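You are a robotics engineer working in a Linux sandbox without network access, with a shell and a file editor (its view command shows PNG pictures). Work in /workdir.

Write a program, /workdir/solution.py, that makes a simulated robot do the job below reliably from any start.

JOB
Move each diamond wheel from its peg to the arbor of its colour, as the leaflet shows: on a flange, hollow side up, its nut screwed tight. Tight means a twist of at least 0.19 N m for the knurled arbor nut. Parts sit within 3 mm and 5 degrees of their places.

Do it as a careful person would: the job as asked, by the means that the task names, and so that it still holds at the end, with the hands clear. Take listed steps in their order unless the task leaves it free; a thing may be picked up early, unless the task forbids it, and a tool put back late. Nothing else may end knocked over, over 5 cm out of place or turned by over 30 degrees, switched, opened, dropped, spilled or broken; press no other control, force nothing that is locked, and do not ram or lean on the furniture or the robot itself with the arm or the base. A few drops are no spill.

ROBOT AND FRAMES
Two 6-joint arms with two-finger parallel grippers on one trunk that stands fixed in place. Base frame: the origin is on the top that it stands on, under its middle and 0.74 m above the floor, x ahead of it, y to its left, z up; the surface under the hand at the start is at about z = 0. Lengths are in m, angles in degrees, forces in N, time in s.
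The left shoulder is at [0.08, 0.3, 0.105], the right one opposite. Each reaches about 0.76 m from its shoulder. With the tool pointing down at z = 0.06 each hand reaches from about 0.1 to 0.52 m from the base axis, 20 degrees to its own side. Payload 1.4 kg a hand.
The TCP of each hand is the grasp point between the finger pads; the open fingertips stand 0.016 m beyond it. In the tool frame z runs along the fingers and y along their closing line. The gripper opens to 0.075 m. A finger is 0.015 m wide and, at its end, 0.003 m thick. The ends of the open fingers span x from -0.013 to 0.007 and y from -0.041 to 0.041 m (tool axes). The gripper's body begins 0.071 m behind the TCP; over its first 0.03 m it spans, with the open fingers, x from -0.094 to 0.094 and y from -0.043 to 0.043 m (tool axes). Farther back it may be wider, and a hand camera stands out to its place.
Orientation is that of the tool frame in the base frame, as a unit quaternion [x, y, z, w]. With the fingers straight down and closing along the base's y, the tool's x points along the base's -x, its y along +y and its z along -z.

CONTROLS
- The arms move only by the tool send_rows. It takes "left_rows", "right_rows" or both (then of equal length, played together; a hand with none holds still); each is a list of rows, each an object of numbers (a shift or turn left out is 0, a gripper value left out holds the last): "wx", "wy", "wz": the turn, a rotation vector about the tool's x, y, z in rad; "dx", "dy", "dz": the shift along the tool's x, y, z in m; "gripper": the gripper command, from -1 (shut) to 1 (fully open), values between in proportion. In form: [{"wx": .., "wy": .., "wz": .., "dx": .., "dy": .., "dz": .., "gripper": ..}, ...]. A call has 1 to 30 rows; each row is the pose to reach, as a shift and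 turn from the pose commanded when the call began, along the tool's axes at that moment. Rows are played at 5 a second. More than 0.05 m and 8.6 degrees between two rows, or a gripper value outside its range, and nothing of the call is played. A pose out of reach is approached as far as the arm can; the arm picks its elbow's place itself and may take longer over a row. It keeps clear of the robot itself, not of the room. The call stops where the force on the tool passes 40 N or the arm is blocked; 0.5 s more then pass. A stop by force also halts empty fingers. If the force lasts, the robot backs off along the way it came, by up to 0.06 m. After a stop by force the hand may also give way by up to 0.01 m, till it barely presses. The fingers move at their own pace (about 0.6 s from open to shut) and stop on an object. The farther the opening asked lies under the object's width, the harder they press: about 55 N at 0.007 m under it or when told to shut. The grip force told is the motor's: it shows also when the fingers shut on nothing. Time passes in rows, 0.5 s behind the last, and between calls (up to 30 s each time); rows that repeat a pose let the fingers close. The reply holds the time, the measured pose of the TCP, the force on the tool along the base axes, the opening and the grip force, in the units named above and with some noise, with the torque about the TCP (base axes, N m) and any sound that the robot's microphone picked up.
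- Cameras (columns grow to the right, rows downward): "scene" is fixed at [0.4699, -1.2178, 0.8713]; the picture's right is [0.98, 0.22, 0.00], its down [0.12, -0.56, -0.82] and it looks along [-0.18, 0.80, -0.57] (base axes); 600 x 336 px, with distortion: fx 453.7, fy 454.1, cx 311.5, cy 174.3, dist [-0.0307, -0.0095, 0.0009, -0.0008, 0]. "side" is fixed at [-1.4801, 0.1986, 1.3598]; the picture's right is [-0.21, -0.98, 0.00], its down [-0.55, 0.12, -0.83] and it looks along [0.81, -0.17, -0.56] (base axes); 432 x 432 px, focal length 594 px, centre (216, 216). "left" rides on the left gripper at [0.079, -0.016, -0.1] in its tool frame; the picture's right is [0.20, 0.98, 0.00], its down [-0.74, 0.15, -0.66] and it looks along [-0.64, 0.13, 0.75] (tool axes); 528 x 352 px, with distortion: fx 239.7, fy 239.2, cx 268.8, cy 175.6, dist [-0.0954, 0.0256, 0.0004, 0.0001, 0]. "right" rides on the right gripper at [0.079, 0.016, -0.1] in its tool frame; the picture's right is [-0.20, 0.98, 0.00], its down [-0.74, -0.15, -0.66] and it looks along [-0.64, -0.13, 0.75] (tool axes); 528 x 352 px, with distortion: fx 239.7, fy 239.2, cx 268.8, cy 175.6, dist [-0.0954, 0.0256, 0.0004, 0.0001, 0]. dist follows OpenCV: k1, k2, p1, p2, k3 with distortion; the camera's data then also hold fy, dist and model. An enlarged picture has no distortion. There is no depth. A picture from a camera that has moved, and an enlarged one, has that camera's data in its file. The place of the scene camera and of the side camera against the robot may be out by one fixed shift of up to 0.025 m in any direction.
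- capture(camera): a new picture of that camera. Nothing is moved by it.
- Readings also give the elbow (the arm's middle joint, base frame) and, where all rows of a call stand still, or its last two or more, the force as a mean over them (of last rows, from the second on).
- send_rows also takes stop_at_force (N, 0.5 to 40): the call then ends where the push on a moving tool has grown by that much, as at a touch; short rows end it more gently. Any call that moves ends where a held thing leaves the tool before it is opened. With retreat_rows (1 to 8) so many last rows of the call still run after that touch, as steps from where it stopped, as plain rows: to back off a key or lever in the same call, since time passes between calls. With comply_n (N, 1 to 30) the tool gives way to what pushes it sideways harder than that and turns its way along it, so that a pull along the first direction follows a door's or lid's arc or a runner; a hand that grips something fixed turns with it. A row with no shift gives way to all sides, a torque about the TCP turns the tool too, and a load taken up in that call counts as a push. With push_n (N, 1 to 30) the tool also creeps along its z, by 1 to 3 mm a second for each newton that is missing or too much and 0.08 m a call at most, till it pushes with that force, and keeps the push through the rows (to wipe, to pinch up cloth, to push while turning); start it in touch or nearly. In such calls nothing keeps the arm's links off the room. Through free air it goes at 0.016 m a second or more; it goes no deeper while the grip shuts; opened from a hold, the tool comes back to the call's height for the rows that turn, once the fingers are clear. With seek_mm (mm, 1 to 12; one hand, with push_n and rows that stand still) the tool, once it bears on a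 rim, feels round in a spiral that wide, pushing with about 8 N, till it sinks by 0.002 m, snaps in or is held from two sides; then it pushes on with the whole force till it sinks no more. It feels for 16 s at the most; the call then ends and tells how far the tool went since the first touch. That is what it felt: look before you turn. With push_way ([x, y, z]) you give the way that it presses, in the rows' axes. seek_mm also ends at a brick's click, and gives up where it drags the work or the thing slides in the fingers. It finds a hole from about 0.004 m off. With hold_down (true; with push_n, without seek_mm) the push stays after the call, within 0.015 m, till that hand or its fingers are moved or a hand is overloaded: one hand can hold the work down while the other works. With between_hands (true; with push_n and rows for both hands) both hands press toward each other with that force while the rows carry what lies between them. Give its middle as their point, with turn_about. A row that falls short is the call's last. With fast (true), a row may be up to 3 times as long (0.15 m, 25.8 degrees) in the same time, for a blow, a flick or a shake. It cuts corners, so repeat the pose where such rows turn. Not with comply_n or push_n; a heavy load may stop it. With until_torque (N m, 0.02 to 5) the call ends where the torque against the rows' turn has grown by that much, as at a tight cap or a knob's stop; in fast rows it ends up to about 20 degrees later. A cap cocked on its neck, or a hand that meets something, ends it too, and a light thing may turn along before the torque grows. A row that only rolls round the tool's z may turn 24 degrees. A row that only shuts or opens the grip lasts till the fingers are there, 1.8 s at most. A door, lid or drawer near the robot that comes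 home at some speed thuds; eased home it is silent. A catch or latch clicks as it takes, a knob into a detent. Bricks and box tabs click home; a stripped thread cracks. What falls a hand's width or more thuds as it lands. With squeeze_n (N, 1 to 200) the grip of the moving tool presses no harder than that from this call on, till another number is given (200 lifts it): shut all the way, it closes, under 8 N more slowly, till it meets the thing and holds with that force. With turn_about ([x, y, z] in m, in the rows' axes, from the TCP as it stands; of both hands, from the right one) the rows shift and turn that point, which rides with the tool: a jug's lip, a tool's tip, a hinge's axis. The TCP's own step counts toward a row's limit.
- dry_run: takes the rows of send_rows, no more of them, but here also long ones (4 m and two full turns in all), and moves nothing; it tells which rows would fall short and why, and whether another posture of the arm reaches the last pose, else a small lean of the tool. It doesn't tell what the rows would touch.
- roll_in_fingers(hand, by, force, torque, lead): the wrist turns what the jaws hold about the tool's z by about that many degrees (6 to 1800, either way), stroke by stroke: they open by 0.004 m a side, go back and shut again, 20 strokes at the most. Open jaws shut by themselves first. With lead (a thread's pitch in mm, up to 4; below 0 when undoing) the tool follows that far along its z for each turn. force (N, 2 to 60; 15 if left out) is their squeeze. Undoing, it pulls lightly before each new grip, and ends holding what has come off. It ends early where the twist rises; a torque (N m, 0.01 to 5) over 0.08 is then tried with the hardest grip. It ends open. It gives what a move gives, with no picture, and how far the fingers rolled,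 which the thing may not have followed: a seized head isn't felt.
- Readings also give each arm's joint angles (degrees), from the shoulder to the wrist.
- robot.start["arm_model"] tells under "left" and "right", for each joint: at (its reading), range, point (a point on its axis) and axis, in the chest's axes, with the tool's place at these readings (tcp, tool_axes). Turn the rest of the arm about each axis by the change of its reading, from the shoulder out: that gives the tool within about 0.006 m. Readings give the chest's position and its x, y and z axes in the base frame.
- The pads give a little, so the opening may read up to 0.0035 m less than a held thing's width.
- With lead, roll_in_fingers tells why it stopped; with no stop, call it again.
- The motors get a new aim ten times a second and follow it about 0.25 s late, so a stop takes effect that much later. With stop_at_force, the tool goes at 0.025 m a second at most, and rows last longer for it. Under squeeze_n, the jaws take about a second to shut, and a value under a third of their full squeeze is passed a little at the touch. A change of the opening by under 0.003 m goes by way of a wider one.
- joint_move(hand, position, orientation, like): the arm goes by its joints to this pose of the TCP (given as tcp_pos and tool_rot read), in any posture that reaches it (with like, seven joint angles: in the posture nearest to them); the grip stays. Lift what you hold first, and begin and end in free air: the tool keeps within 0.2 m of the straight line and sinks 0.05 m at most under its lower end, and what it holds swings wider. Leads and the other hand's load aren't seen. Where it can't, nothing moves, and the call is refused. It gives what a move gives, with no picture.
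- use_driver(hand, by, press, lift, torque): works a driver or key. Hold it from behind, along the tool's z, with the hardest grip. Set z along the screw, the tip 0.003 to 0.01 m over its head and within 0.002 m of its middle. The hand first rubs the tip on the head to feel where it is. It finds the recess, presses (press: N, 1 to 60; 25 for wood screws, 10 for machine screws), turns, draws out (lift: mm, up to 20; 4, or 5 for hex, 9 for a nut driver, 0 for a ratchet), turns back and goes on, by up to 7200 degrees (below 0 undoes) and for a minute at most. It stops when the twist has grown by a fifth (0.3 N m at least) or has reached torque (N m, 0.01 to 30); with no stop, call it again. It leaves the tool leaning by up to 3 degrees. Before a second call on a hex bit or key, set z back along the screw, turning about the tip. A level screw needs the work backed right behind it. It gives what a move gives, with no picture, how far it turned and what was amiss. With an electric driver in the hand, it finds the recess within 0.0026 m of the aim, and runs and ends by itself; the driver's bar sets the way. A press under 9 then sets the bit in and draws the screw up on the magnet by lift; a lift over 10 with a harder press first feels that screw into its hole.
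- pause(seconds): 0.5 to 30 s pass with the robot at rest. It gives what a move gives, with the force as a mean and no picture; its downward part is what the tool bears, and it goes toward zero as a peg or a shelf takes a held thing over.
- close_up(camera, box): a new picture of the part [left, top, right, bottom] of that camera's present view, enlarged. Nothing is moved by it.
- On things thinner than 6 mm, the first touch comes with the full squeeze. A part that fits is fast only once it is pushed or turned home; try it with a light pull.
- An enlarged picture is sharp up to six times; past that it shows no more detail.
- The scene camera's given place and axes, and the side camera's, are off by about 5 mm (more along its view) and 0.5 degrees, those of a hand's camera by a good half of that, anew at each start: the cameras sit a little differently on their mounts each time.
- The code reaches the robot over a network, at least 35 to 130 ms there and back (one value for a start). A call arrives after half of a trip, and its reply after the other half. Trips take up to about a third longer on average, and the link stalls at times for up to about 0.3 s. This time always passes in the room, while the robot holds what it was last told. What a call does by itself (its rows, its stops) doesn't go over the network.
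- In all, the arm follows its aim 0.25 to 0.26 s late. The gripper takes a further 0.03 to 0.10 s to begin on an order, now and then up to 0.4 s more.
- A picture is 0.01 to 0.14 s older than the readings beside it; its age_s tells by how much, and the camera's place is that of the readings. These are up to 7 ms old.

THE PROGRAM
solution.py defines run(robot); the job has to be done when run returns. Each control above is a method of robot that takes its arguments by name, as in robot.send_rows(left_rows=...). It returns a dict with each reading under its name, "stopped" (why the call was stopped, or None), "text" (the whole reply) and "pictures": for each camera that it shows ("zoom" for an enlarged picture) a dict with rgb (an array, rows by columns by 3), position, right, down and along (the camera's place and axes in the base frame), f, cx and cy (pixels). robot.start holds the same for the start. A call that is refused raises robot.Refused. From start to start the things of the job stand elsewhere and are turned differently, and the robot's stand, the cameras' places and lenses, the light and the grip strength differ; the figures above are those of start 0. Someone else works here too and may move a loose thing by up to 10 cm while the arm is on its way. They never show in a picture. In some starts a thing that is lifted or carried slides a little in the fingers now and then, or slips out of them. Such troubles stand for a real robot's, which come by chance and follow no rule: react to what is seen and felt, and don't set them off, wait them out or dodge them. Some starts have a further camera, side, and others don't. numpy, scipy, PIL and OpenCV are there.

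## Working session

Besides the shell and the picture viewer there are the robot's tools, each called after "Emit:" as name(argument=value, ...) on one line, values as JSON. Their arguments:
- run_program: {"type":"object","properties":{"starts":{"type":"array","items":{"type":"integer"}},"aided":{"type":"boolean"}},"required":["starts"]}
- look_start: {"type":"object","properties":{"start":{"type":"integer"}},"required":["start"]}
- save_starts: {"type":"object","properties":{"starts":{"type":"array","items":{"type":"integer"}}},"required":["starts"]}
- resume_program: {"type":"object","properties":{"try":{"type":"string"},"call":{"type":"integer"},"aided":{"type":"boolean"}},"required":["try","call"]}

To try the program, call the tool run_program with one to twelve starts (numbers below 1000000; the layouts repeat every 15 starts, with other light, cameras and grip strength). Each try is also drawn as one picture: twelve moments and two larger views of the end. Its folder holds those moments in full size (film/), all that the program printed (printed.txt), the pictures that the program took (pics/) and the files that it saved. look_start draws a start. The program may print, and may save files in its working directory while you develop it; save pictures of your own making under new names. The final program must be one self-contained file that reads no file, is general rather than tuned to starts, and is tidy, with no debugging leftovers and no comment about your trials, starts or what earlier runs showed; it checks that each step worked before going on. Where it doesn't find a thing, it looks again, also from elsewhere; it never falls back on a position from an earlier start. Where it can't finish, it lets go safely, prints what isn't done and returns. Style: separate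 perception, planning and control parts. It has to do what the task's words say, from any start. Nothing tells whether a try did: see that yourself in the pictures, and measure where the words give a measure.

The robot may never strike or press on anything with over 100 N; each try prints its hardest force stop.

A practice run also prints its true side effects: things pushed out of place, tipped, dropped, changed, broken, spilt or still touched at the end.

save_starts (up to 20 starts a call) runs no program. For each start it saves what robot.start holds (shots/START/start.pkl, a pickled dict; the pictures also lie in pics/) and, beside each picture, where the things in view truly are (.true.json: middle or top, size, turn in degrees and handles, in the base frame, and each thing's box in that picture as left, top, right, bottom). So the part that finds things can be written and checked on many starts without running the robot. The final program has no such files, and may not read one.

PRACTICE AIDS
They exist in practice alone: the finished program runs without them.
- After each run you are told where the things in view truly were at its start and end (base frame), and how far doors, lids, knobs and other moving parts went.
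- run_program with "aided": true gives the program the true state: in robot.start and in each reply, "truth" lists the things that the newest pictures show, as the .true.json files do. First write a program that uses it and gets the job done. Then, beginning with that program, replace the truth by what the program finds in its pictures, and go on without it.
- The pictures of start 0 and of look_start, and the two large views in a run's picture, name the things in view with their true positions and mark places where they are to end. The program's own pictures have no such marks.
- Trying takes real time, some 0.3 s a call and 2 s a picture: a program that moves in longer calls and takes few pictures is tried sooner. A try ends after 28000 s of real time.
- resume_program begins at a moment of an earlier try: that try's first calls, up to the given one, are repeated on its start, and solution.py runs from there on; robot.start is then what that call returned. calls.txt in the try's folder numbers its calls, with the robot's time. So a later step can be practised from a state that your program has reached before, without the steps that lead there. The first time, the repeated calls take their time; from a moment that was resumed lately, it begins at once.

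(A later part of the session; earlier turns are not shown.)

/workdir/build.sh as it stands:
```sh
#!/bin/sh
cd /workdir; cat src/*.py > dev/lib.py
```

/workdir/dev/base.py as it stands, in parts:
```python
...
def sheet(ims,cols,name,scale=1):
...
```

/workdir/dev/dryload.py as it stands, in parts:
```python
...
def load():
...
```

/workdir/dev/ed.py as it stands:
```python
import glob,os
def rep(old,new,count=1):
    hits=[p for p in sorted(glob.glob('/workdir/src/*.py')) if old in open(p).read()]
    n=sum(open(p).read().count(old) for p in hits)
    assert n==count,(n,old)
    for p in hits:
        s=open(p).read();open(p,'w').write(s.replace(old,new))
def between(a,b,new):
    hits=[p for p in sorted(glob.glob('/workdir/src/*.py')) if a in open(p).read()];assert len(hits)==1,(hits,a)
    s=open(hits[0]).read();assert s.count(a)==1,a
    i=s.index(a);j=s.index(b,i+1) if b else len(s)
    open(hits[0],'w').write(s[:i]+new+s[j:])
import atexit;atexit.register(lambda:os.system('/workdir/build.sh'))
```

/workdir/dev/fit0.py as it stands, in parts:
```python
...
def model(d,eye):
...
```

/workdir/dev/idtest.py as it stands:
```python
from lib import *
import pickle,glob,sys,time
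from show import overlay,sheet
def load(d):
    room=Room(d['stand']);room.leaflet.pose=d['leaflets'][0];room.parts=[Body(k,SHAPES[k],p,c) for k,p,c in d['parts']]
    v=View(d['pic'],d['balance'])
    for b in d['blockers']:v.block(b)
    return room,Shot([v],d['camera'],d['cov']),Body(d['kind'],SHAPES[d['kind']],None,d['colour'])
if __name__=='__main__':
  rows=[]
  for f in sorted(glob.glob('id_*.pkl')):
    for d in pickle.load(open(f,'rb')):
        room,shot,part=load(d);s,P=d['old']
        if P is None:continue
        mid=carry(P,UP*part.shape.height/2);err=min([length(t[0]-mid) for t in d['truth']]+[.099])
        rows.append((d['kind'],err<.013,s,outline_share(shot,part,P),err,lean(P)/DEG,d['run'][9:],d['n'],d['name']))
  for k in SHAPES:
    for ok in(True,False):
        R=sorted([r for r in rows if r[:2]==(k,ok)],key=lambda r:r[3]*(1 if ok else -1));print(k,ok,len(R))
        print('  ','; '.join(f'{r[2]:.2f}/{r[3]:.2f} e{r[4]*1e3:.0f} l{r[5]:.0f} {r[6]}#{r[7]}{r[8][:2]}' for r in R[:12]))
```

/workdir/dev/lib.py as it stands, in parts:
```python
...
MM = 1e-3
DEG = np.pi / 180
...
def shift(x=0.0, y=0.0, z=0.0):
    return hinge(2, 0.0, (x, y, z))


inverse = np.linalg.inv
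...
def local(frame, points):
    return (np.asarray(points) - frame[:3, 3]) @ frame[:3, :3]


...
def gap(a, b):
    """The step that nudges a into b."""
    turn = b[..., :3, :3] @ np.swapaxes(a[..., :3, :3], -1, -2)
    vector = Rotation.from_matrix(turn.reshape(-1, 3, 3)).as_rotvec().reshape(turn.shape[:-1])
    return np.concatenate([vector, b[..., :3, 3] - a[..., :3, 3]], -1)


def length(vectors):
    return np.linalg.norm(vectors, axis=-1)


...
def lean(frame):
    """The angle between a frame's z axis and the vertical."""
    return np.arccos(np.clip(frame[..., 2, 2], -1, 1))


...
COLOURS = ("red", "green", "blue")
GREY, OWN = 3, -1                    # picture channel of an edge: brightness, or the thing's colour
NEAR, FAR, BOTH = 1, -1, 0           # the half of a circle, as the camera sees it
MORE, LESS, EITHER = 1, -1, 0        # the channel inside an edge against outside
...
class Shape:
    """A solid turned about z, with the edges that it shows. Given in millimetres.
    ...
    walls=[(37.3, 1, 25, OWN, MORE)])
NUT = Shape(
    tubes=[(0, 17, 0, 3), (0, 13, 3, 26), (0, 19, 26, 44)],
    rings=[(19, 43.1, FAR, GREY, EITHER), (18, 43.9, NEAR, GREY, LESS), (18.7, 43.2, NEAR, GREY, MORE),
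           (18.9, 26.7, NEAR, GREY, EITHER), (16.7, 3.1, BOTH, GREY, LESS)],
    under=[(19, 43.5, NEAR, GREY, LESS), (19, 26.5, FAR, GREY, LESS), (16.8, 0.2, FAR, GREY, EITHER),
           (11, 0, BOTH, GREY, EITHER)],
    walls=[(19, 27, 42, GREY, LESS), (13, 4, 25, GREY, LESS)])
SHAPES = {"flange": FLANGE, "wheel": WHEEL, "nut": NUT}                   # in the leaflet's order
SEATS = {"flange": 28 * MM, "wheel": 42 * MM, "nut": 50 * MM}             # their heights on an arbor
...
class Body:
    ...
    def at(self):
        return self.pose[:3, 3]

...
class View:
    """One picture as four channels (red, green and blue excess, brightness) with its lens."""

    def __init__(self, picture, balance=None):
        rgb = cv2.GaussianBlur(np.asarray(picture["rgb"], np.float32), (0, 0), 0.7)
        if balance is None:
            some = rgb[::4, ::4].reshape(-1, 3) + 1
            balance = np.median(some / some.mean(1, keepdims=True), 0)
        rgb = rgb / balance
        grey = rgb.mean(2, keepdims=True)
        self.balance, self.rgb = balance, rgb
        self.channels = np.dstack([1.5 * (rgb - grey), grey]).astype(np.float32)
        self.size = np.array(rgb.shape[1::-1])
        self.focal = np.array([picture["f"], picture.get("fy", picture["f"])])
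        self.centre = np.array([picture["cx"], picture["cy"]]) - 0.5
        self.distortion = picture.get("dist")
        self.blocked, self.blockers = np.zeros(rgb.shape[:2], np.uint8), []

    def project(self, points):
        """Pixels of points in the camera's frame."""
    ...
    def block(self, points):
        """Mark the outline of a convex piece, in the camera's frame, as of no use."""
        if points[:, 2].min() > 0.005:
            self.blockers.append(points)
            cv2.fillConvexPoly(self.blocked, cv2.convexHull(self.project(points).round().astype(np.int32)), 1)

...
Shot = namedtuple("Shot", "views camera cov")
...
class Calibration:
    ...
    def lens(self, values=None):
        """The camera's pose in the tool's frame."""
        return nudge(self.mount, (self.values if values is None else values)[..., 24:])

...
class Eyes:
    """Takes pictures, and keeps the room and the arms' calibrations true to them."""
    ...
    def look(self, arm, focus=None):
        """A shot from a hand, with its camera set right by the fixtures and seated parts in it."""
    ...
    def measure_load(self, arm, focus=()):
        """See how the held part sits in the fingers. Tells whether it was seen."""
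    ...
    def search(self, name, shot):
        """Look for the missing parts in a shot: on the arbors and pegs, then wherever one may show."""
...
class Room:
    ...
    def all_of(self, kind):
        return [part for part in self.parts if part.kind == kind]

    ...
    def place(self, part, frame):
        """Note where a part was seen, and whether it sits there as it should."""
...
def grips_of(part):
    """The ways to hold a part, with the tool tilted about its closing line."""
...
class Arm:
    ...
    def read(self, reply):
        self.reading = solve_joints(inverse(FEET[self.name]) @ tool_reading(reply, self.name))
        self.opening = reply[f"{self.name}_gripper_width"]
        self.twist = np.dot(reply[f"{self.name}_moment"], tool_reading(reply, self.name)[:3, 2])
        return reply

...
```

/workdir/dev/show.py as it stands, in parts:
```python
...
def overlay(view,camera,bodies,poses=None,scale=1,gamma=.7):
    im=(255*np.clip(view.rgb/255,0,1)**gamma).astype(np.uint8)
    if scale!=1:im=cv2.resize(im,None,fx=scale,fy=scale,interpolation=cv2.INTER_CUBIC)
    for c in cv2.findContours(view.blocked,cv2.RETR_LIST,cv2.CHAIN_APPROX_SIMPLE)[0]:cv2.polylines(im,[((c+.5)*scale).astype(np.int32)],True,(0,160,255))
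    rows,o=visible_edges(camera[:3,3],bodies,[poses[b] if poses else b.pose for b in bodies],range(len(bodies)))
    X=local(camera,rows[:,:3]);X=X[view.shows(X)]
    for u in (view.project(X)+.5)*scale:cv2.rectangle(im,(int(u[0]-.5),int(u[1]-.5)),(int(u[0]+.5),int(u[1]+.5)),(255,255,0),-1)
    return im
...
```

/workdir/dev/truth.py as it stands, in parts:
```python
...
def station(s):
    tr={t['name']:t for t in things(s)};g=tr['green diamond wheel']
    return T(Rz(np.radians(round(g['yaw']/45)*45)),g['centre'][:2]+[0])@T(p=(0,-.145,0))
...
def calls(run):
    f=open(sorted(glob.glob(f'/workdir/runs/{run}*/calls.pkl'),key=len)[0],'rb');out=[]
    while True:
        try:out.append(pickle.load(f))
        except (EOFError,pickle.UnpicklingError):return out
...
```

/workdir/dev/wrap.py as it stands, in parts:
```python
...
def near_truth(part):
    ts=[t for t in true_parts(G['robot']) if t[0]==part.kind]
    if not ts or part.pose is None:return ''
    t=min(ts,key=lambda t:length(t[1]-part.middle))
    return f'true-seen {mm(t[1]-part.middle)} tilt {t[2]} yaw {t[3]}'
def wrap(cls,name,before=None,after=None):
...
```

View /workdir/v/a.png

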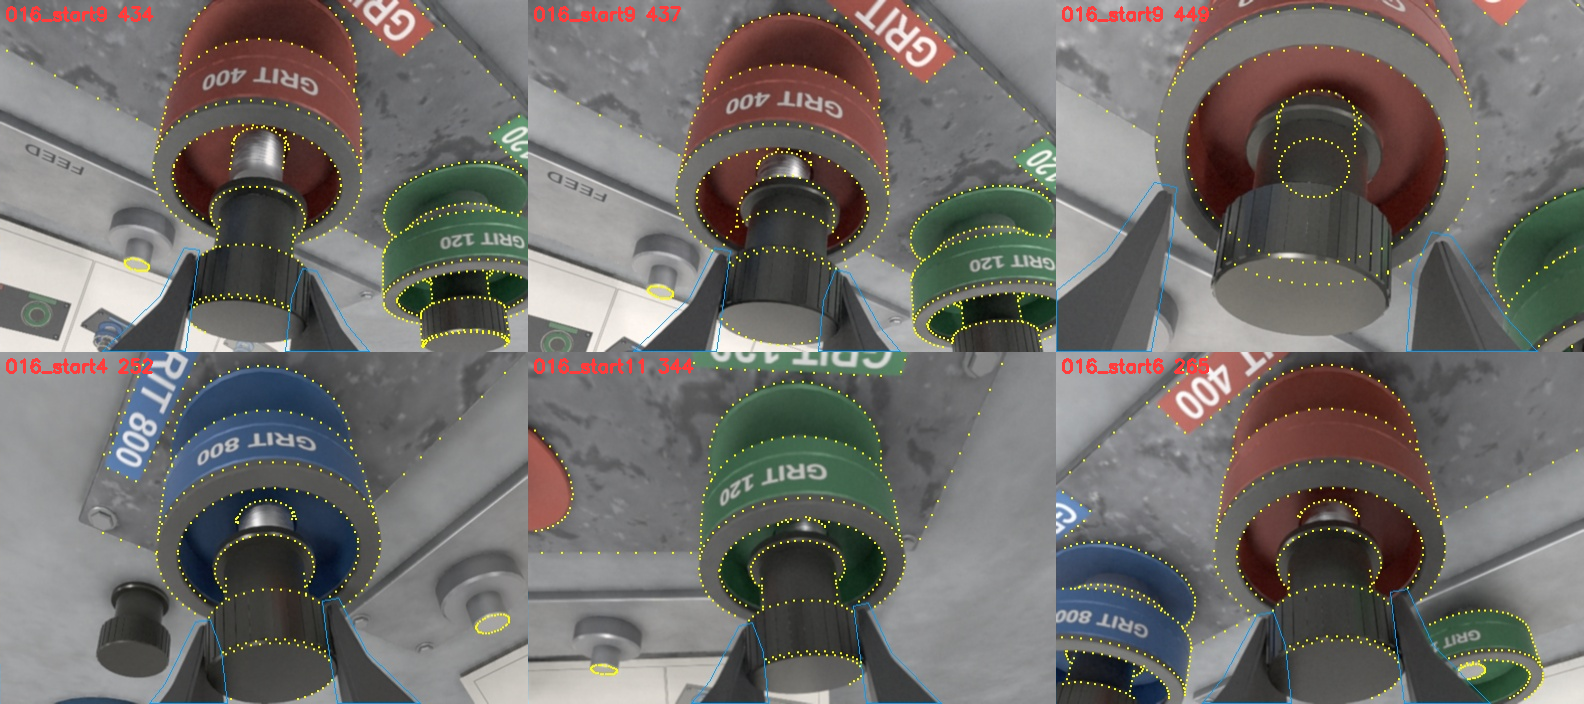

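```bash
cd /workdir; grep -ah -E "LOAD nut" runs/016_start{4,5,6,7,8,11}/log.txt | sed -E 's/^ *[0-9]+ //; s/t[0-9]+ LOAD nut //; s/yaw.*//; s/true-seen/err/' | cut -c1-140; cat dev/mstest.py dev/replay2.py dev/log.py
```

```text
#249 True 0.59 [130.2 0.4 80.7] slip [-0.83 -1.07 0.29] [-1.8 0.3 1. ] lean 1.16 err [-1. -1.4 -0.7] tilt 1 
#252 False 0.48 [130.8 -1.1 70.1] slip [0. 0. 0.] [0. 0. 0.] lean 1.03 err [-1. -1.3 -0.1] tilt 2 
#257 True 0.78 [ 172.6 -140.6 32.2] slip [ 0.56 2.03 -0.22] [ 4.9 0.7 -4.5] lean 2.67 err [ 4.8 2.1 -4.2] tilt 2 
#281 True 0.77 [ 182.8 -239.9 23.4] slip [ 0.2 1.04 -0.17] [ 5. 0.7 -6.1] lean 3.49 err [ 7.5 -0.8 -3.4] tilt 3 
#303 True 0.73 [130.2 1.5 76.5] slip [ 0.63 -1.71 0.02] [-1.6 -0.2 1.4] lean 1.3 err [ 0.3 -0.4 -0.5] tilt 0 
#306 True 0.72 [130.1 0.9 72.6] slip [ 0.04 -0.04 0. ] [-0. -0.1 0. ] lean 0.26 err [-0.7 -0.9 -0.6] tilt 1 
#387 True 0.82 [ 1.2 2.5 78.8] slip [ 0.4 -1.83 0.01] [-0.6 -0.1 1.1] lean 2.29 err [-0.2 -0.2 0.2] tilt 1 
#390 True 0.79 [ 0.6 1.2 71.2] slip [ 0.08 -0. 0. ] [-0.1 -0. 0. ] lean 0.42 err [ 0.1 -1.3 -0.2] tilt 2 
#461 True 0.8 [-130.3 4.6 76.6] slip [ 0.39 -1.63 0.01] [-2.2 -0.1 1.5] lean 1.76 err [ 0.2 -0.3 0.4] tilt 0 
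#464 True 0.81 [-129.9 0.5 71.9] slip [0.19 0.01 0.01] [ 0.2 -0.1 -0.2] lean 0.23 err [-0.1 0.2 0.1] tilt 2 
#242 True 0.76 [134.2 -0.1 77.7] slip [ 0.09 -1.43 0. ] [-2. -0. 0.8] lean 1.94 err [-1.2 0.1 0.3] tilt 1 
#245 True 0.78 [127.5 -0.3 74.4] slip [ 0.02 -0.04 0. ] [ 0. 0. -0.1] lean 0.32 err [-1. 0.2 -0.4] tilt 1 
#321 True 0.67 [ 1.4 6.4 78.2] slip [ 0.14 -1.33 0. ] [-3.4 -0.1 1.1] lean 1.57 err [-0.5 -0.2 0.8] tilt 0 
#324 True 0.73 [ 1.8 1.5 71.1] slip [-0.03 -0.03 -0. ] [-0.1 0. 0. ] lean 0.09 err [-0.3 -0.8 0.9] tilt 2 
#400 True 0.59 [-128.2 -2.5 78.5] slip [ 1.87 -12.59 -0.84] [-5.4 -0.7 4. ] lean 11.52 err [ 0.4 -1.5 1. ] tilt 2 
#404 True 0.52 [-129.2 -1.6 75.7] slip [ 0.07 -16.35 -0.02] [-3.5 0.9 -0.2] lean 15.27 err [1.4 1.8 1.1] tilt 15 
#408 True 0.48 [-129.9 8.2 73.9] slip [ 0.32 -21. 0.01] [-5.4 -0.4 6.2] lean 21.43 err [2. 4.1 8.6] tilt 29 
#413 True 0.56 [-282.4 -39.8 35.4] slip [1.22 6.21 0.32] [ 6.3 -0.3 -2.3] lean 4.73 err [5.5 8.3 1.7] tilt 49 
#417 True 0.57 [-279.8 -34. 22.5] slip [ 0.17 -0.23 0.04] [-2.1 -0.8 5.3] lean 1.08 err [1.1 8.3 7.5] tilt 44 
#189 True 0.79 [127.1 2. 77.3] slip [ 0.31 -1.59 0.01] [-1.6 -0.7 0.9] lean 2.21 err [-0.3 -0.6 -0.3] tilt 1 
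#192 True 0.8 [129.1 -0.3 73.8] slip [ 0.1 -0.07 0. ] [ 0.1 -0. -0.2] lean 0.38 err [ 0.1 -1. 0.2] tilt 1 
#262 True 0.49 [-1.1 -0.6 82.2] slip [-0.17 -1.1 0.06] [-2. -0.8 1.1] lean 1.3 err [-0.4 -1. -0.2] tilt 0 
#265 False 0.47 [-0.6 -2.3 69.6] slip [0. 0. 0.] [0. 0. 0.] lean 1.17 err [-0.2 -0.9 -0.6] tilt 2 
#270 True 0.78 [ 153.3 -141.5 33.7] slip [-0.76 3.61 0.24] [ 5.3 1.3 -4.4] lean 3.78 err [ 5.1 1.9 -2.7] tilt 2 
#293 True 0.79 [ 206. -222.6 31.2] slip [-0.08 -0.12 0.06] [ 3.4 0.7 -5.6] lean 1.14 err [ 8.5 -0.2 -3.2] tilt 2 
#313 True 0.68 [ 4.1 5.1 77. ] slip [ 0.38 -1.75 0.01] [-2.9 -0.7 1.9] lean 2.25 err [-0.2 -1.4 -0. ] tilt 1 
#316 True 0.75 [ 0.8 1.2 71.2] slip [ 0.17 -0.02 0.01] [ 0.2 -0.1 -0.3] lean 0.29 err [-0.7 -0.5 -0.2] tilt 1 
#237 True 0.76 [128.4 3.1 74.7] slip [ 0.49 -1.49 0.01] [-1.5 -0.5 0.8] lean 1.78 err [-0.6 0.4 0.3] tilt 1 
#240 True 0.78 [129.5 0.2 69.9] slip [0.01 0.03 0. ] [ 0. -0.1 0. ] lean 0.48 err [-0.2 -0.3 0.1] tilt 2 
#311 True 0.56 [-1.3 2.7 81.7] slip [1. 0.51 0.16] [ 2.1 -0.3 -1.5] lean 0.42 err [-0.6 1.7 -1.7] tilt 1 
#314 True 0.65 [ 0.1 6.6 72.5] slip [ 0.15 -0.22 0.02] [-0. -0.2 -0.3] lean 1.33 err [-0.8 1. -1.5] tilt 2 
#392 True 0.88 [ 144.9 -150.2 28. ] slip [ 0.52 0.4 -0.63] [ 5.6 0.4 -5.5] lean 1.83 err [ 8.2 6.8 -1. ] tilt 2 
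#412 True 0.76 [-129.2 3.8 73.2] slip [ 0.63 -1.76 0.02] [-2.8 -0.6 2.6] lean 1.94 err [ 0.1 -0.2 0.8] tilt 0 
#415 True 0.78 [-130.9 1.4 73.7] slip [0.2 0.11 0.01] [ 0.3 -0.1 -0.3] lean 0.09 err [0.2 0.1 0.3] tilt 2 
#232 True 0.68 [132.8 1.2 78.1] slip [ 0.4 -1.41 0.02] [-2. -0.6 0.1] lean 1.4 err [-0.2 -0.9 -0.1] tilt 0 
#235 True 0.74 [129.5 0.1 73. ] slip [ 0.02 -0. 0. ] [-0. -0. 0.1] lean 0.19 err [-0.8 -0.8 0. ] tilt 2 
#304 True 0.72 [-0.5 3.7 74.9] slip [ 0.65 -1.7 0.02] [-2. -0.6 0.2] lean 1.45 err [-0.6 -1.1 0.1] tilt 0 
#307 True 0.78 [ 0.2 0.5 72.3] slip [ 0.09 -0.04 0. ] [ 0.1 -0.1 -0.1] lean 0.44 err [-0. -1.1 0.7] tilt 1 
#378 True 0.77 [ 166.4 -146.4 28.1] slip [-0.27 7.7 0.25] [ 6.7 0.5 -3.9] lean 8.92 err [3.6 2.5 0.2] tilt 2 
#382 True 0.79 [ 174.2 -143. 30.2] slip [-0.26 -2.88 0.27] [-0.5 0.3 -1.1] lean 1.72 err [ 4.5 2.7 -0.2] tilt 6 
#401 True 0.77 [-130.5 1.8 78.5] slip [ 0.53 -1.5 0.02] [-2.1 -0.5 1.6] lean 2.28 err [ 0.4 -0.2 -0.5] tilt 1 
#404 True 0.8 [-127.9 -1.9 71.2] slip [0.1 0.05 0. ] [-0. -0.1 0.1] lean 0.51 err [ 0. -1. -0.2] tilt 2 
#242 True 0.69 [131.6 3.6 77.8] slip [ 0.16 -1.42 0. ] [-1.4 -0.4 1.6] lean 1.59 err [-0.4 -0.3 0.2] tilt 0 
#245 True 0.67 [130.4 2.2 70.9] slip [ 0.01 -0.02 0. ] [ 0. -0. -0.] lean 0.12 err [-0.3 -0.1 0.1] tilt 1 
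#317 True 0.62 [-128.8 -4.3 83. ] slip [-0.31 0.78 0.18] [-0.4 -0.2 0.9] lean 1.06 err [ 0.1 -1.1 -1. ] tilt 1 
#320 True 0.51 [-127.1 -8.3 67.2] slip [-0.35 10.55 0.25] [5.3 0.1 1.7] lean 11.51 err [ 0.9 -0.8 4.3] tilt 1 
#329 True 0.72 [-130.3 1. 82.1] slip [ -0.11 -13.33 0.07] [-6.4 -0.1 -0.8] lean 13.39 err [ 0.2 -1.1 -0.5] tilt 11 
#344 False 0.47 [-127.4 -6.3 67.6] slip [0. 0. 0.] [0. 0. 0.] lean 1.08 err [ 0.3 -0.4 -0.6] tilt 4 
#350 True 0.79 [-272.3 27.5 34.7] slip [ 0.46 3.64 -0.29] [ 5.9 1.1 -6.5] lean 4.43 err [-3.1 -0.8 -3.6] tilt 3 
#354 True 0.79 [-279.3 20.6 29.7] slip [ 0.09 0.02 -0.06] [ 0.3 0.1 -0.4] lean 0.55 err [-4.8 -2.8 -3.7] tilt 1 
#394 True 0.78 [-133.2 4. 76.5] slip [ 0.59 -1.47 0.02] [-2.1 -0.5 1.3] lean 1.68 err [ 0.2 0.2 -0.5] tilt 0 
#397 True 0.79 [-131.5 1.8 72.3] slip [0.08 0.01 0. ] [-0.1 -0.1 0.1] lean 0.27 err [ 0.1 0.4 -0.3] tilt 2 
from idtest import *
def samples(kind):
    for f in sorted(glob.glob('ms_*.pkl')):
        for d in pickle.load(open(f,'rb')):
            if d['kind']==kind and d['truth'] and d['old'][0]>.4:
                room,shot,part=load(d);part.pose=d['old'][1];part.held=d['held']
                t=min(d['truth'],key=lambda t:length(t[0]-part.middle))[0]
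                if length(t-part.middle)<.012:yield d,room,shot,part,t
import sys,pickle,copy
import lib014 as lib
sys.modules['lib']=lib
from lib014 import *
import truth as TR
class Done(BaseException):pass
class Replay:
    class Refused(Exception):pass
    def __init__(s,C):s.C=C;s.n=0;s.start=C[0][2]
    def __getattr__(s,k):
        def f(**kw):
            s.n+=1
            if s.n>=len(s.C) or s.C[s.n][0]!=k or (k=='close_up' and np.abs(np.subtract(kw['box'],s.C[s.n][1]['box'])).max()>3):raise Done
            if isinstance(s.C[s.n][2],str):raise s.Refused(s.C[s.n][2])
            return s.C[s.n][2]
        return f
lib.print=lambda *a:None
old=Eyes.best_fit
def bf(e,shot,part,guesses,cov,*a):
    r=old(e,shot,part,guesses,cov,*a);rep=R.C[R.n][2];who=sys._getframe(1).f_code.co_name
    if who.startswith('measure'):
      tr=[(local(S,t['centre']),t['tilt']) for t in rep['truth']+R.C[R.n-1][2].get('truth',[]) if part.kind in t['name'] and 'leaflet' not in t['name']]
      arm=sys._getframe(1).f_locals['arm']
      out.append(dict(run=run,n=R.n,name=R.C[R.n][1]['camera'],pic=rep['pictures']['zoom'],balance=shot.views[0].balance,blockers=shot.views[0].blockers,camera=shot.camera,cov=shot.cov,kind=part.kind,colour=part.colour,
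      parts=[(p.kind,p.pose,p.colour) for p in e.room.parts if p is not part and lean(p.pose)<.5],stand=e.room.stand,leaflets=e.room.leaflets,truth=tr,old=r,guesses=guesses,pcov=cov,held=part.held,lens=arm.model.lens(),opening=arm.opening))
    return r
Eyes.best_fit=bf
for run in sys.argv[1:]:
    out=[];R=Replay(TR.calls(run));S=TR.station(int(run.split('start')[1]))
    try:lib.run(R)
    except Done:pass
    print(run,R.n,len(R.C),len(out));pickle.dump(out,open(f'ms_{run}.pkl','wb'));del R
import time,pickle,lib,numpy as np,cv2
from show import overlay
F=open('log.txt','w');T0=time.time()
def log(*a):print(f'{time.time()-T0:5.0f}',*a,file=F,flush=True)
def mm(x):return (np.asarray(x)*1e3).round(1)
def dg(x):return np.degrees(x).round(2)
class Rec:
    def __init__(s,r):s.r=r;s.start=r.start;s.Refused=r.Refused;s.f=open('calls.pkl','wb');pickle.dump(('start',{},r.start),s.f);s.n=0;s.last=r.start
    def __getattr__(s,k):
        def f(**kw):
            s.n+=1
            try:r=getattr(s.r,k)(**kw)
            except s.Refused as e:log('REFUSED',s.n,k,e);pickle.dump((k,kw,str(e)),s.f);raise
            pickle.dump((k,kw,r),s.f);s.f.flush();s.last=r
            if r.get('stopped'):log('STOP',s.n,k,r['stopped'])
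            return r
        return f
def truth(robot,name,near,S):
    ts=[t for t in robot.last.get('truth',[]) if name in t['name']]
    if not ts:return None
    t=min(ts,key=lambda t:np.linalg.norm(lib.local(S,t['centre'])-near));return mm(lib.local(S,t['centre'])),t['tilt'],t['yaw']
```

```bash
cd /workdir && git init -q . 2>/dev/null; printf '*\n!*/\n!*.py\nruns/\nshots/\ndev/lib.py\n' > .gitignore; git add -A >/dev/null 2>&1; git -c user.name=a -c user.email=a@b commit -qm wip; cd dev; rm -f ms_014* ; cat > mkload.py <<'E'
from lib import *
import pickle,glob,re,sys,truth as TR
out=[]
for d in sorted(glob.glob('../runs/016_*')):
    N=int(d.split('start')[1]);S=TR.station(N);C=None;js=sorted(glob.glob(d+'/o/*_job.pkl'))
    for l in open(d+'/log.txt'):
        m=re.search(r'#(\d+) t\d+ PLAN nut \[(.*?)\].*\(\'(\w+)\', \([\d.]+\), \(([-\d.]+)\)',l)
        if m:at=np.array(m[2].split(),float)*MM;name=m[3];tilt=float(m[4])*DEG
        m=re.search(r'#(\d+) t\d+ LOAD nut',l)
        if not m:continue
        C=C or TR.calls(d.split('/')[-1]);n=int(m[1]);job=pickle.load(open([j for j in js if int(j[-12:-8])<n][-1],'rb'))
        arm=[a for a in job.arms if a.name==name][0]
        for a in job.arms:a.mover.name=a.name
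        arm.read(next(c[2] for c in C[n::-1] if c[0]=='send_rows'))
        class R:capture=lambda **k:C[n-1][2];close_up=lambda **k:C[n][2]
        job.eyes.robot=R;room=job.room
        for p in list(room.missing):room.place(p,shift(*at))
        part=min(room.all_of('nut'),key=lambda p:length(p.at-at));part.held=True
        hold=min(grips_of(part),key=lambda g:abs(g.tilt-tilt)).hold;arm.load=(part,hold)
        shot=job.eyes.look(arm,np.zeros((1,3)))
        tr=[(local(S,t['centre']),t['tilt']) for t in C[n][2]['truth']+C[n-1][2]['truth'] if 'nut' in t['name']]
        if not tr:continue
        out.append(dict(run=d[8:],n=n,pics=[C[n-1][2]['pictures'][name],C[n][2]['pictures']['zoom']],blockers=shot.views[0].blockers,camera=shot.camera,cov=shot.cov,room=room,part=part,hold=hold,lens=arm.model.lens(),truth=min(tr,key=lambda t:length(t[0]-part.middle))))
pickle.dump(out,open('loads.pkl','wb'));print(len(out))
E
python mkload.py; cat > ldtest.py <<'E'
from lib import *
import lib,pickle
from show import overlay,sheet
np.set_printoptions(suppress=True,linewidth=200,precision=1)
def loads():
    for d in pickle.load(open('loads.pkl','rb')):
        a=View(d['pics'][0]);b=View(d['pics'][1],a.balance)
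        for v in(a,b):
            for k in d['blockers']:v.block(k)
        for p in d['room'].parts:p.shape=SHAPES[p.kind]
        yield d,Shot([a,b],d['camera'],d['cov'])
if __name__=='__main__':
    ims=[]
    for d,shot in loads():
        if (d['run'],d['n']) in(('016_start4',257),('016_start7',392),('016_start4',252),('016_start9',437)):
            p=d['part'];p.pose=shift(*(d['truth'][0]-p.middle))@p.pose;v=shot.views[1];c=v.project(local(shot.camera,p.middle));s=v.focal[0]/length(p.middle-shot.camera[:3,3])*.036
            im=overlay(v,shot.camera,[p],scale=4,gamma=.5);im=cv2.getRectSubPix(im,(int(8*s),int(8*s)),tuple(c*4));ims.append(cv2.resize(im,(600,600),interpolation=cv2.INTER_AREA))
    sheet(ims,2,'../v/a.png')
E
python ldtest.py
```

```text
76bash: git: command not found
```

View /workdir/v/a.png

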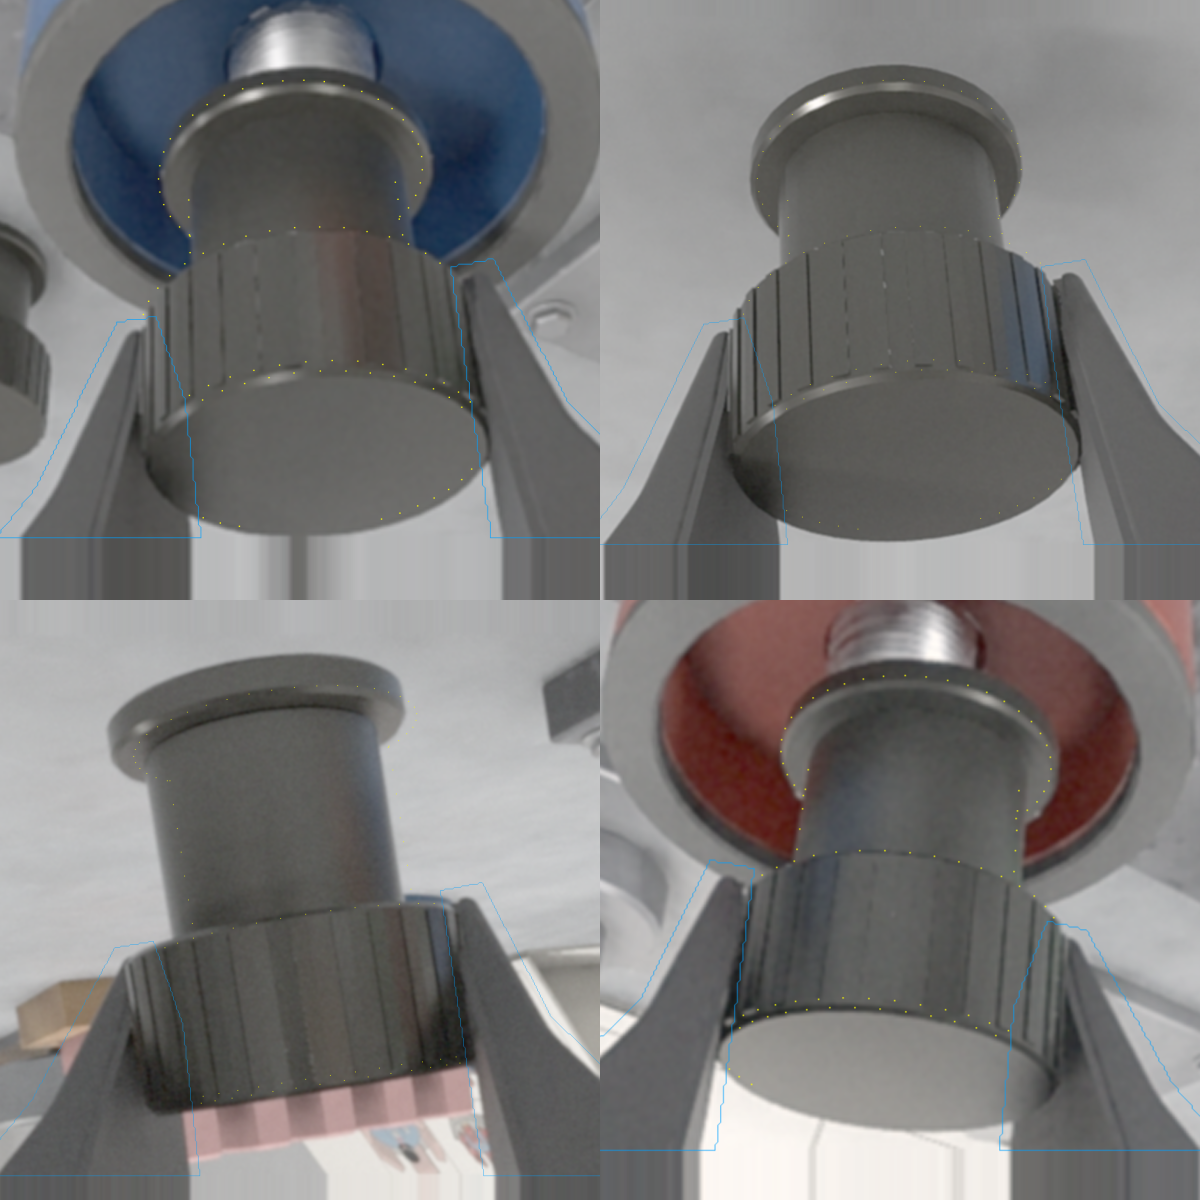

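```bash
cd /workdir; rm -f .gitignore; mkdir -p old; cp dev/lib.py old/lib_a.py; cd dev && cat > e.py <<'E'
from ed import *
rep('''GREY, OWN = 3, -1                    # picture channel of an edge: brightness, or the thing's colour''',
'''GREY, VIVID, OWN = 3, 4, -1          # picture channel of an edge: brightness, that and any colour, the thing's colour''')
between('NUT = Shape(','SHAPES = {','''NUT = Shape(
    tubes=[(0, 17, 0, 4), (0, 14, 4, 26), (0, 19, 26, 44)],
    rings=[(18.8, 43.4, FAR, VIVID, EITHER), (18, 43.9, NEAR, GREY, LESS), (18.7, 43.2, NEAR, GREY, MORE),
           (18.9, 26.7, NEAR, VIVID, EITHER), (16.9, 0.3, NEAR, VIVID, LESS), (16.9, 3.4, FAR, VIVID, LESS)],
    under=[(19, 43.5, NEAR, VIVID, LESS), (19, 26.5, FAR, VIVID, LESS), (16.8, 0.2, FAR, VIVID, EITHER),
           (16.9, 3.4, NEAR, VIVID, EITHER), (11, 0, BOTH, GREY, EITHER)],
    walls=[(19, 27, 42, VIVID, LESS), (14, 5, 25, VIVID, LESS)])
''')
rep('"""One picture as four channels (red, green and blue excess, brightness) with its lens."""','"""One picture as five channels (red, green and blue excess, brightness, vividness) with its lens."""')
rep("np.dstack([1.5 * (rgb - grey), grey])","np.dstack([1.5 * (rgb - grey), grey, grey[..., 0] + 2 * np.maximum(np.ptp(rgb, 2) - 8, 0)])")
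E
python e.py; cat > t3.py <<'E'
from ldtest import *
import sys
E=[]
for d,shot in loads():
    class A:
        load=(d['part'],d['hold']);track_load=lambda:0
        class model:lens=lambda:d['lens']
    e=Eyes(None,d['room'],[]);e.look=lambda *a:shot;res=[]
    bf=e.best_fit;e.best_fit=lambda *a:(res.append(bf(*a)),res[-1])[1]
    e.measure_load(A);g=gap(d['hold'],A.load[1]);p=d['part'];err=(d['truth'][0]-p.middle)@(shot.camera@inverse(d['lens']))[:3,:3]
    E.append(np.r_[res[0][0],err/MM,g[1]/DEG,g[3:]/MM,p.at[2]>.06])
    if res[0][0]<.68 or length(err)>.0022 or abs(lean(p.pose)/DEG-d['truth'][1])>3:print(d['run'],d['n'],round(res[0][0],2),E[-1][1:],round(lean(p.pose)/DEG),d['truth'][1])
E=np.array(E)
for s in(0,1):print(np.percentile(E[E[:,-1]==s],[10,50,90],axis=0)*(10,1,1,1,1,1,1,1,1))
E
python t3.py
```

```text
016_start11 317 0.73 [-0.6  0.5  2.8  0.6  1.3 -0.7 -1.3  1. ] 1 1
016_start11 320 0.64 [-0.6 -1.   1.6  0.1  0.6  0.2 -0.5  1. ] 1 1
016_start11 344 0.55 [-1.  -0.7  2.4  0.6  0.9  0.2 -0.6  1. ] 4 4
016_start11 354 0.87 [ 0.5  1.1  1.9  0.4  0.7  0.1 -0.4  0. ] 0 1
016_start12 342 0.63 [-0.8  0.2  1.  -1.2 -0.4  0.2  0.5  1. ] 1 0
016_start12 345 0.66 [ 0.1  0.4  0.5 -1.3 -0.6 -0.2  0.7  1. ] 1 2
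016_start14 403 0.67 [ 0.5  0.4  0.1 -2.8 -2.8 -1.   4.8  1. ] 3 2
016_start14 406 0.67 [-0.2  1.2  0.1 -2.7 -2.5 -0.9  4.6  1. ] 1 0
016_start2 282 0.66 [ 0.   0.1  0.5 -1.7 -3.2 -0.6 -0.3  1. ] 1 1
016_start4 249 0.67 [ 0.6 -0.3  1.4 -0.   0.3 -0.   0.4  1. ] 1 1
016_start4 252 0.62 [ 0.4 -0.8  0.6 -0.5  0.   0.3  0.7  1. ] 2 2
016_start4 257 0.83 [-0.6  0.4  2.1 -0.2  0.2  0.4  0.5  0. ] 2 2
016_start5 400 0.69 [-1.1  0.3  2.4  1.2  1.9 -0.3 -3.   1. ] 2 2
016_start5 404 0.56 [-1.  -0.2  1.9  1.1  1.5  0.1 -2.6  1. ] 15 15
016_start5 408 0.48 [  4.2   1.5 -16.2  19.1   1.7  -1.4  10.6   1. ] 48 29
016_start6 262 0.67 [ 0.1 -0.2  0.7  0.  -1.5 -0.6  0.3  1. ] 1 0
016_start6 265 0.68 [-0.  -0.3  1.1 -1.1 -1.8 -0.5  0.4  1. ] 2 2
016_start7 392 0.96 [-2.   1.3  3.6  0.4  1.5 -0.1 -0.6  0. ] 1 2
016_start8 307 0.79 [ 2.7 -0.1 -1.9 -3.2 -5.2 -1.1  2.4  1. ] 2 1
016_start8 378 0.85 [-0.4  1.4  2.2 -1.1  1.7  0.1 -0.9  0. ] 1 2
016_start8 404 0.77 [ 2.8  0.5 -1.3 -3.7 -4.5 -0.9  3.2  1. ] 1 2
016_start9 355 0.66 [-0.9  0.   1.3 -0.9  0.   0.4 -0.   1. ] 1 0
016_start9 358 0.68 [-0.7  0.4  0.5 -0.9 -0.2  0.4  0.3  1. ] 1 1
[[ 7.8 -1.5 -0.8  0.8 -1.7 -1.1 -0.4 -1.3  0. ]
 [ 8.6 -0.3  0.4  1.5 -0.7  0.7 -0.  -0.2  0. ]
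 [ 9.1  0.5  1.4  2.2  0.4  1.5  0.1  0.5  0. ]]
[[ 6.6 -0.9 -0.5  0.  -2.  -2.9 -1.  -1.2  1. ]
 [ 7.5 -0.1  0.   0.6 -1.2 -1.  -0.2  0.5  1. ]
 [ 8.6  0.5  0.4  1.5  0.4  0.7  0.2  1.9  1. ]]
```

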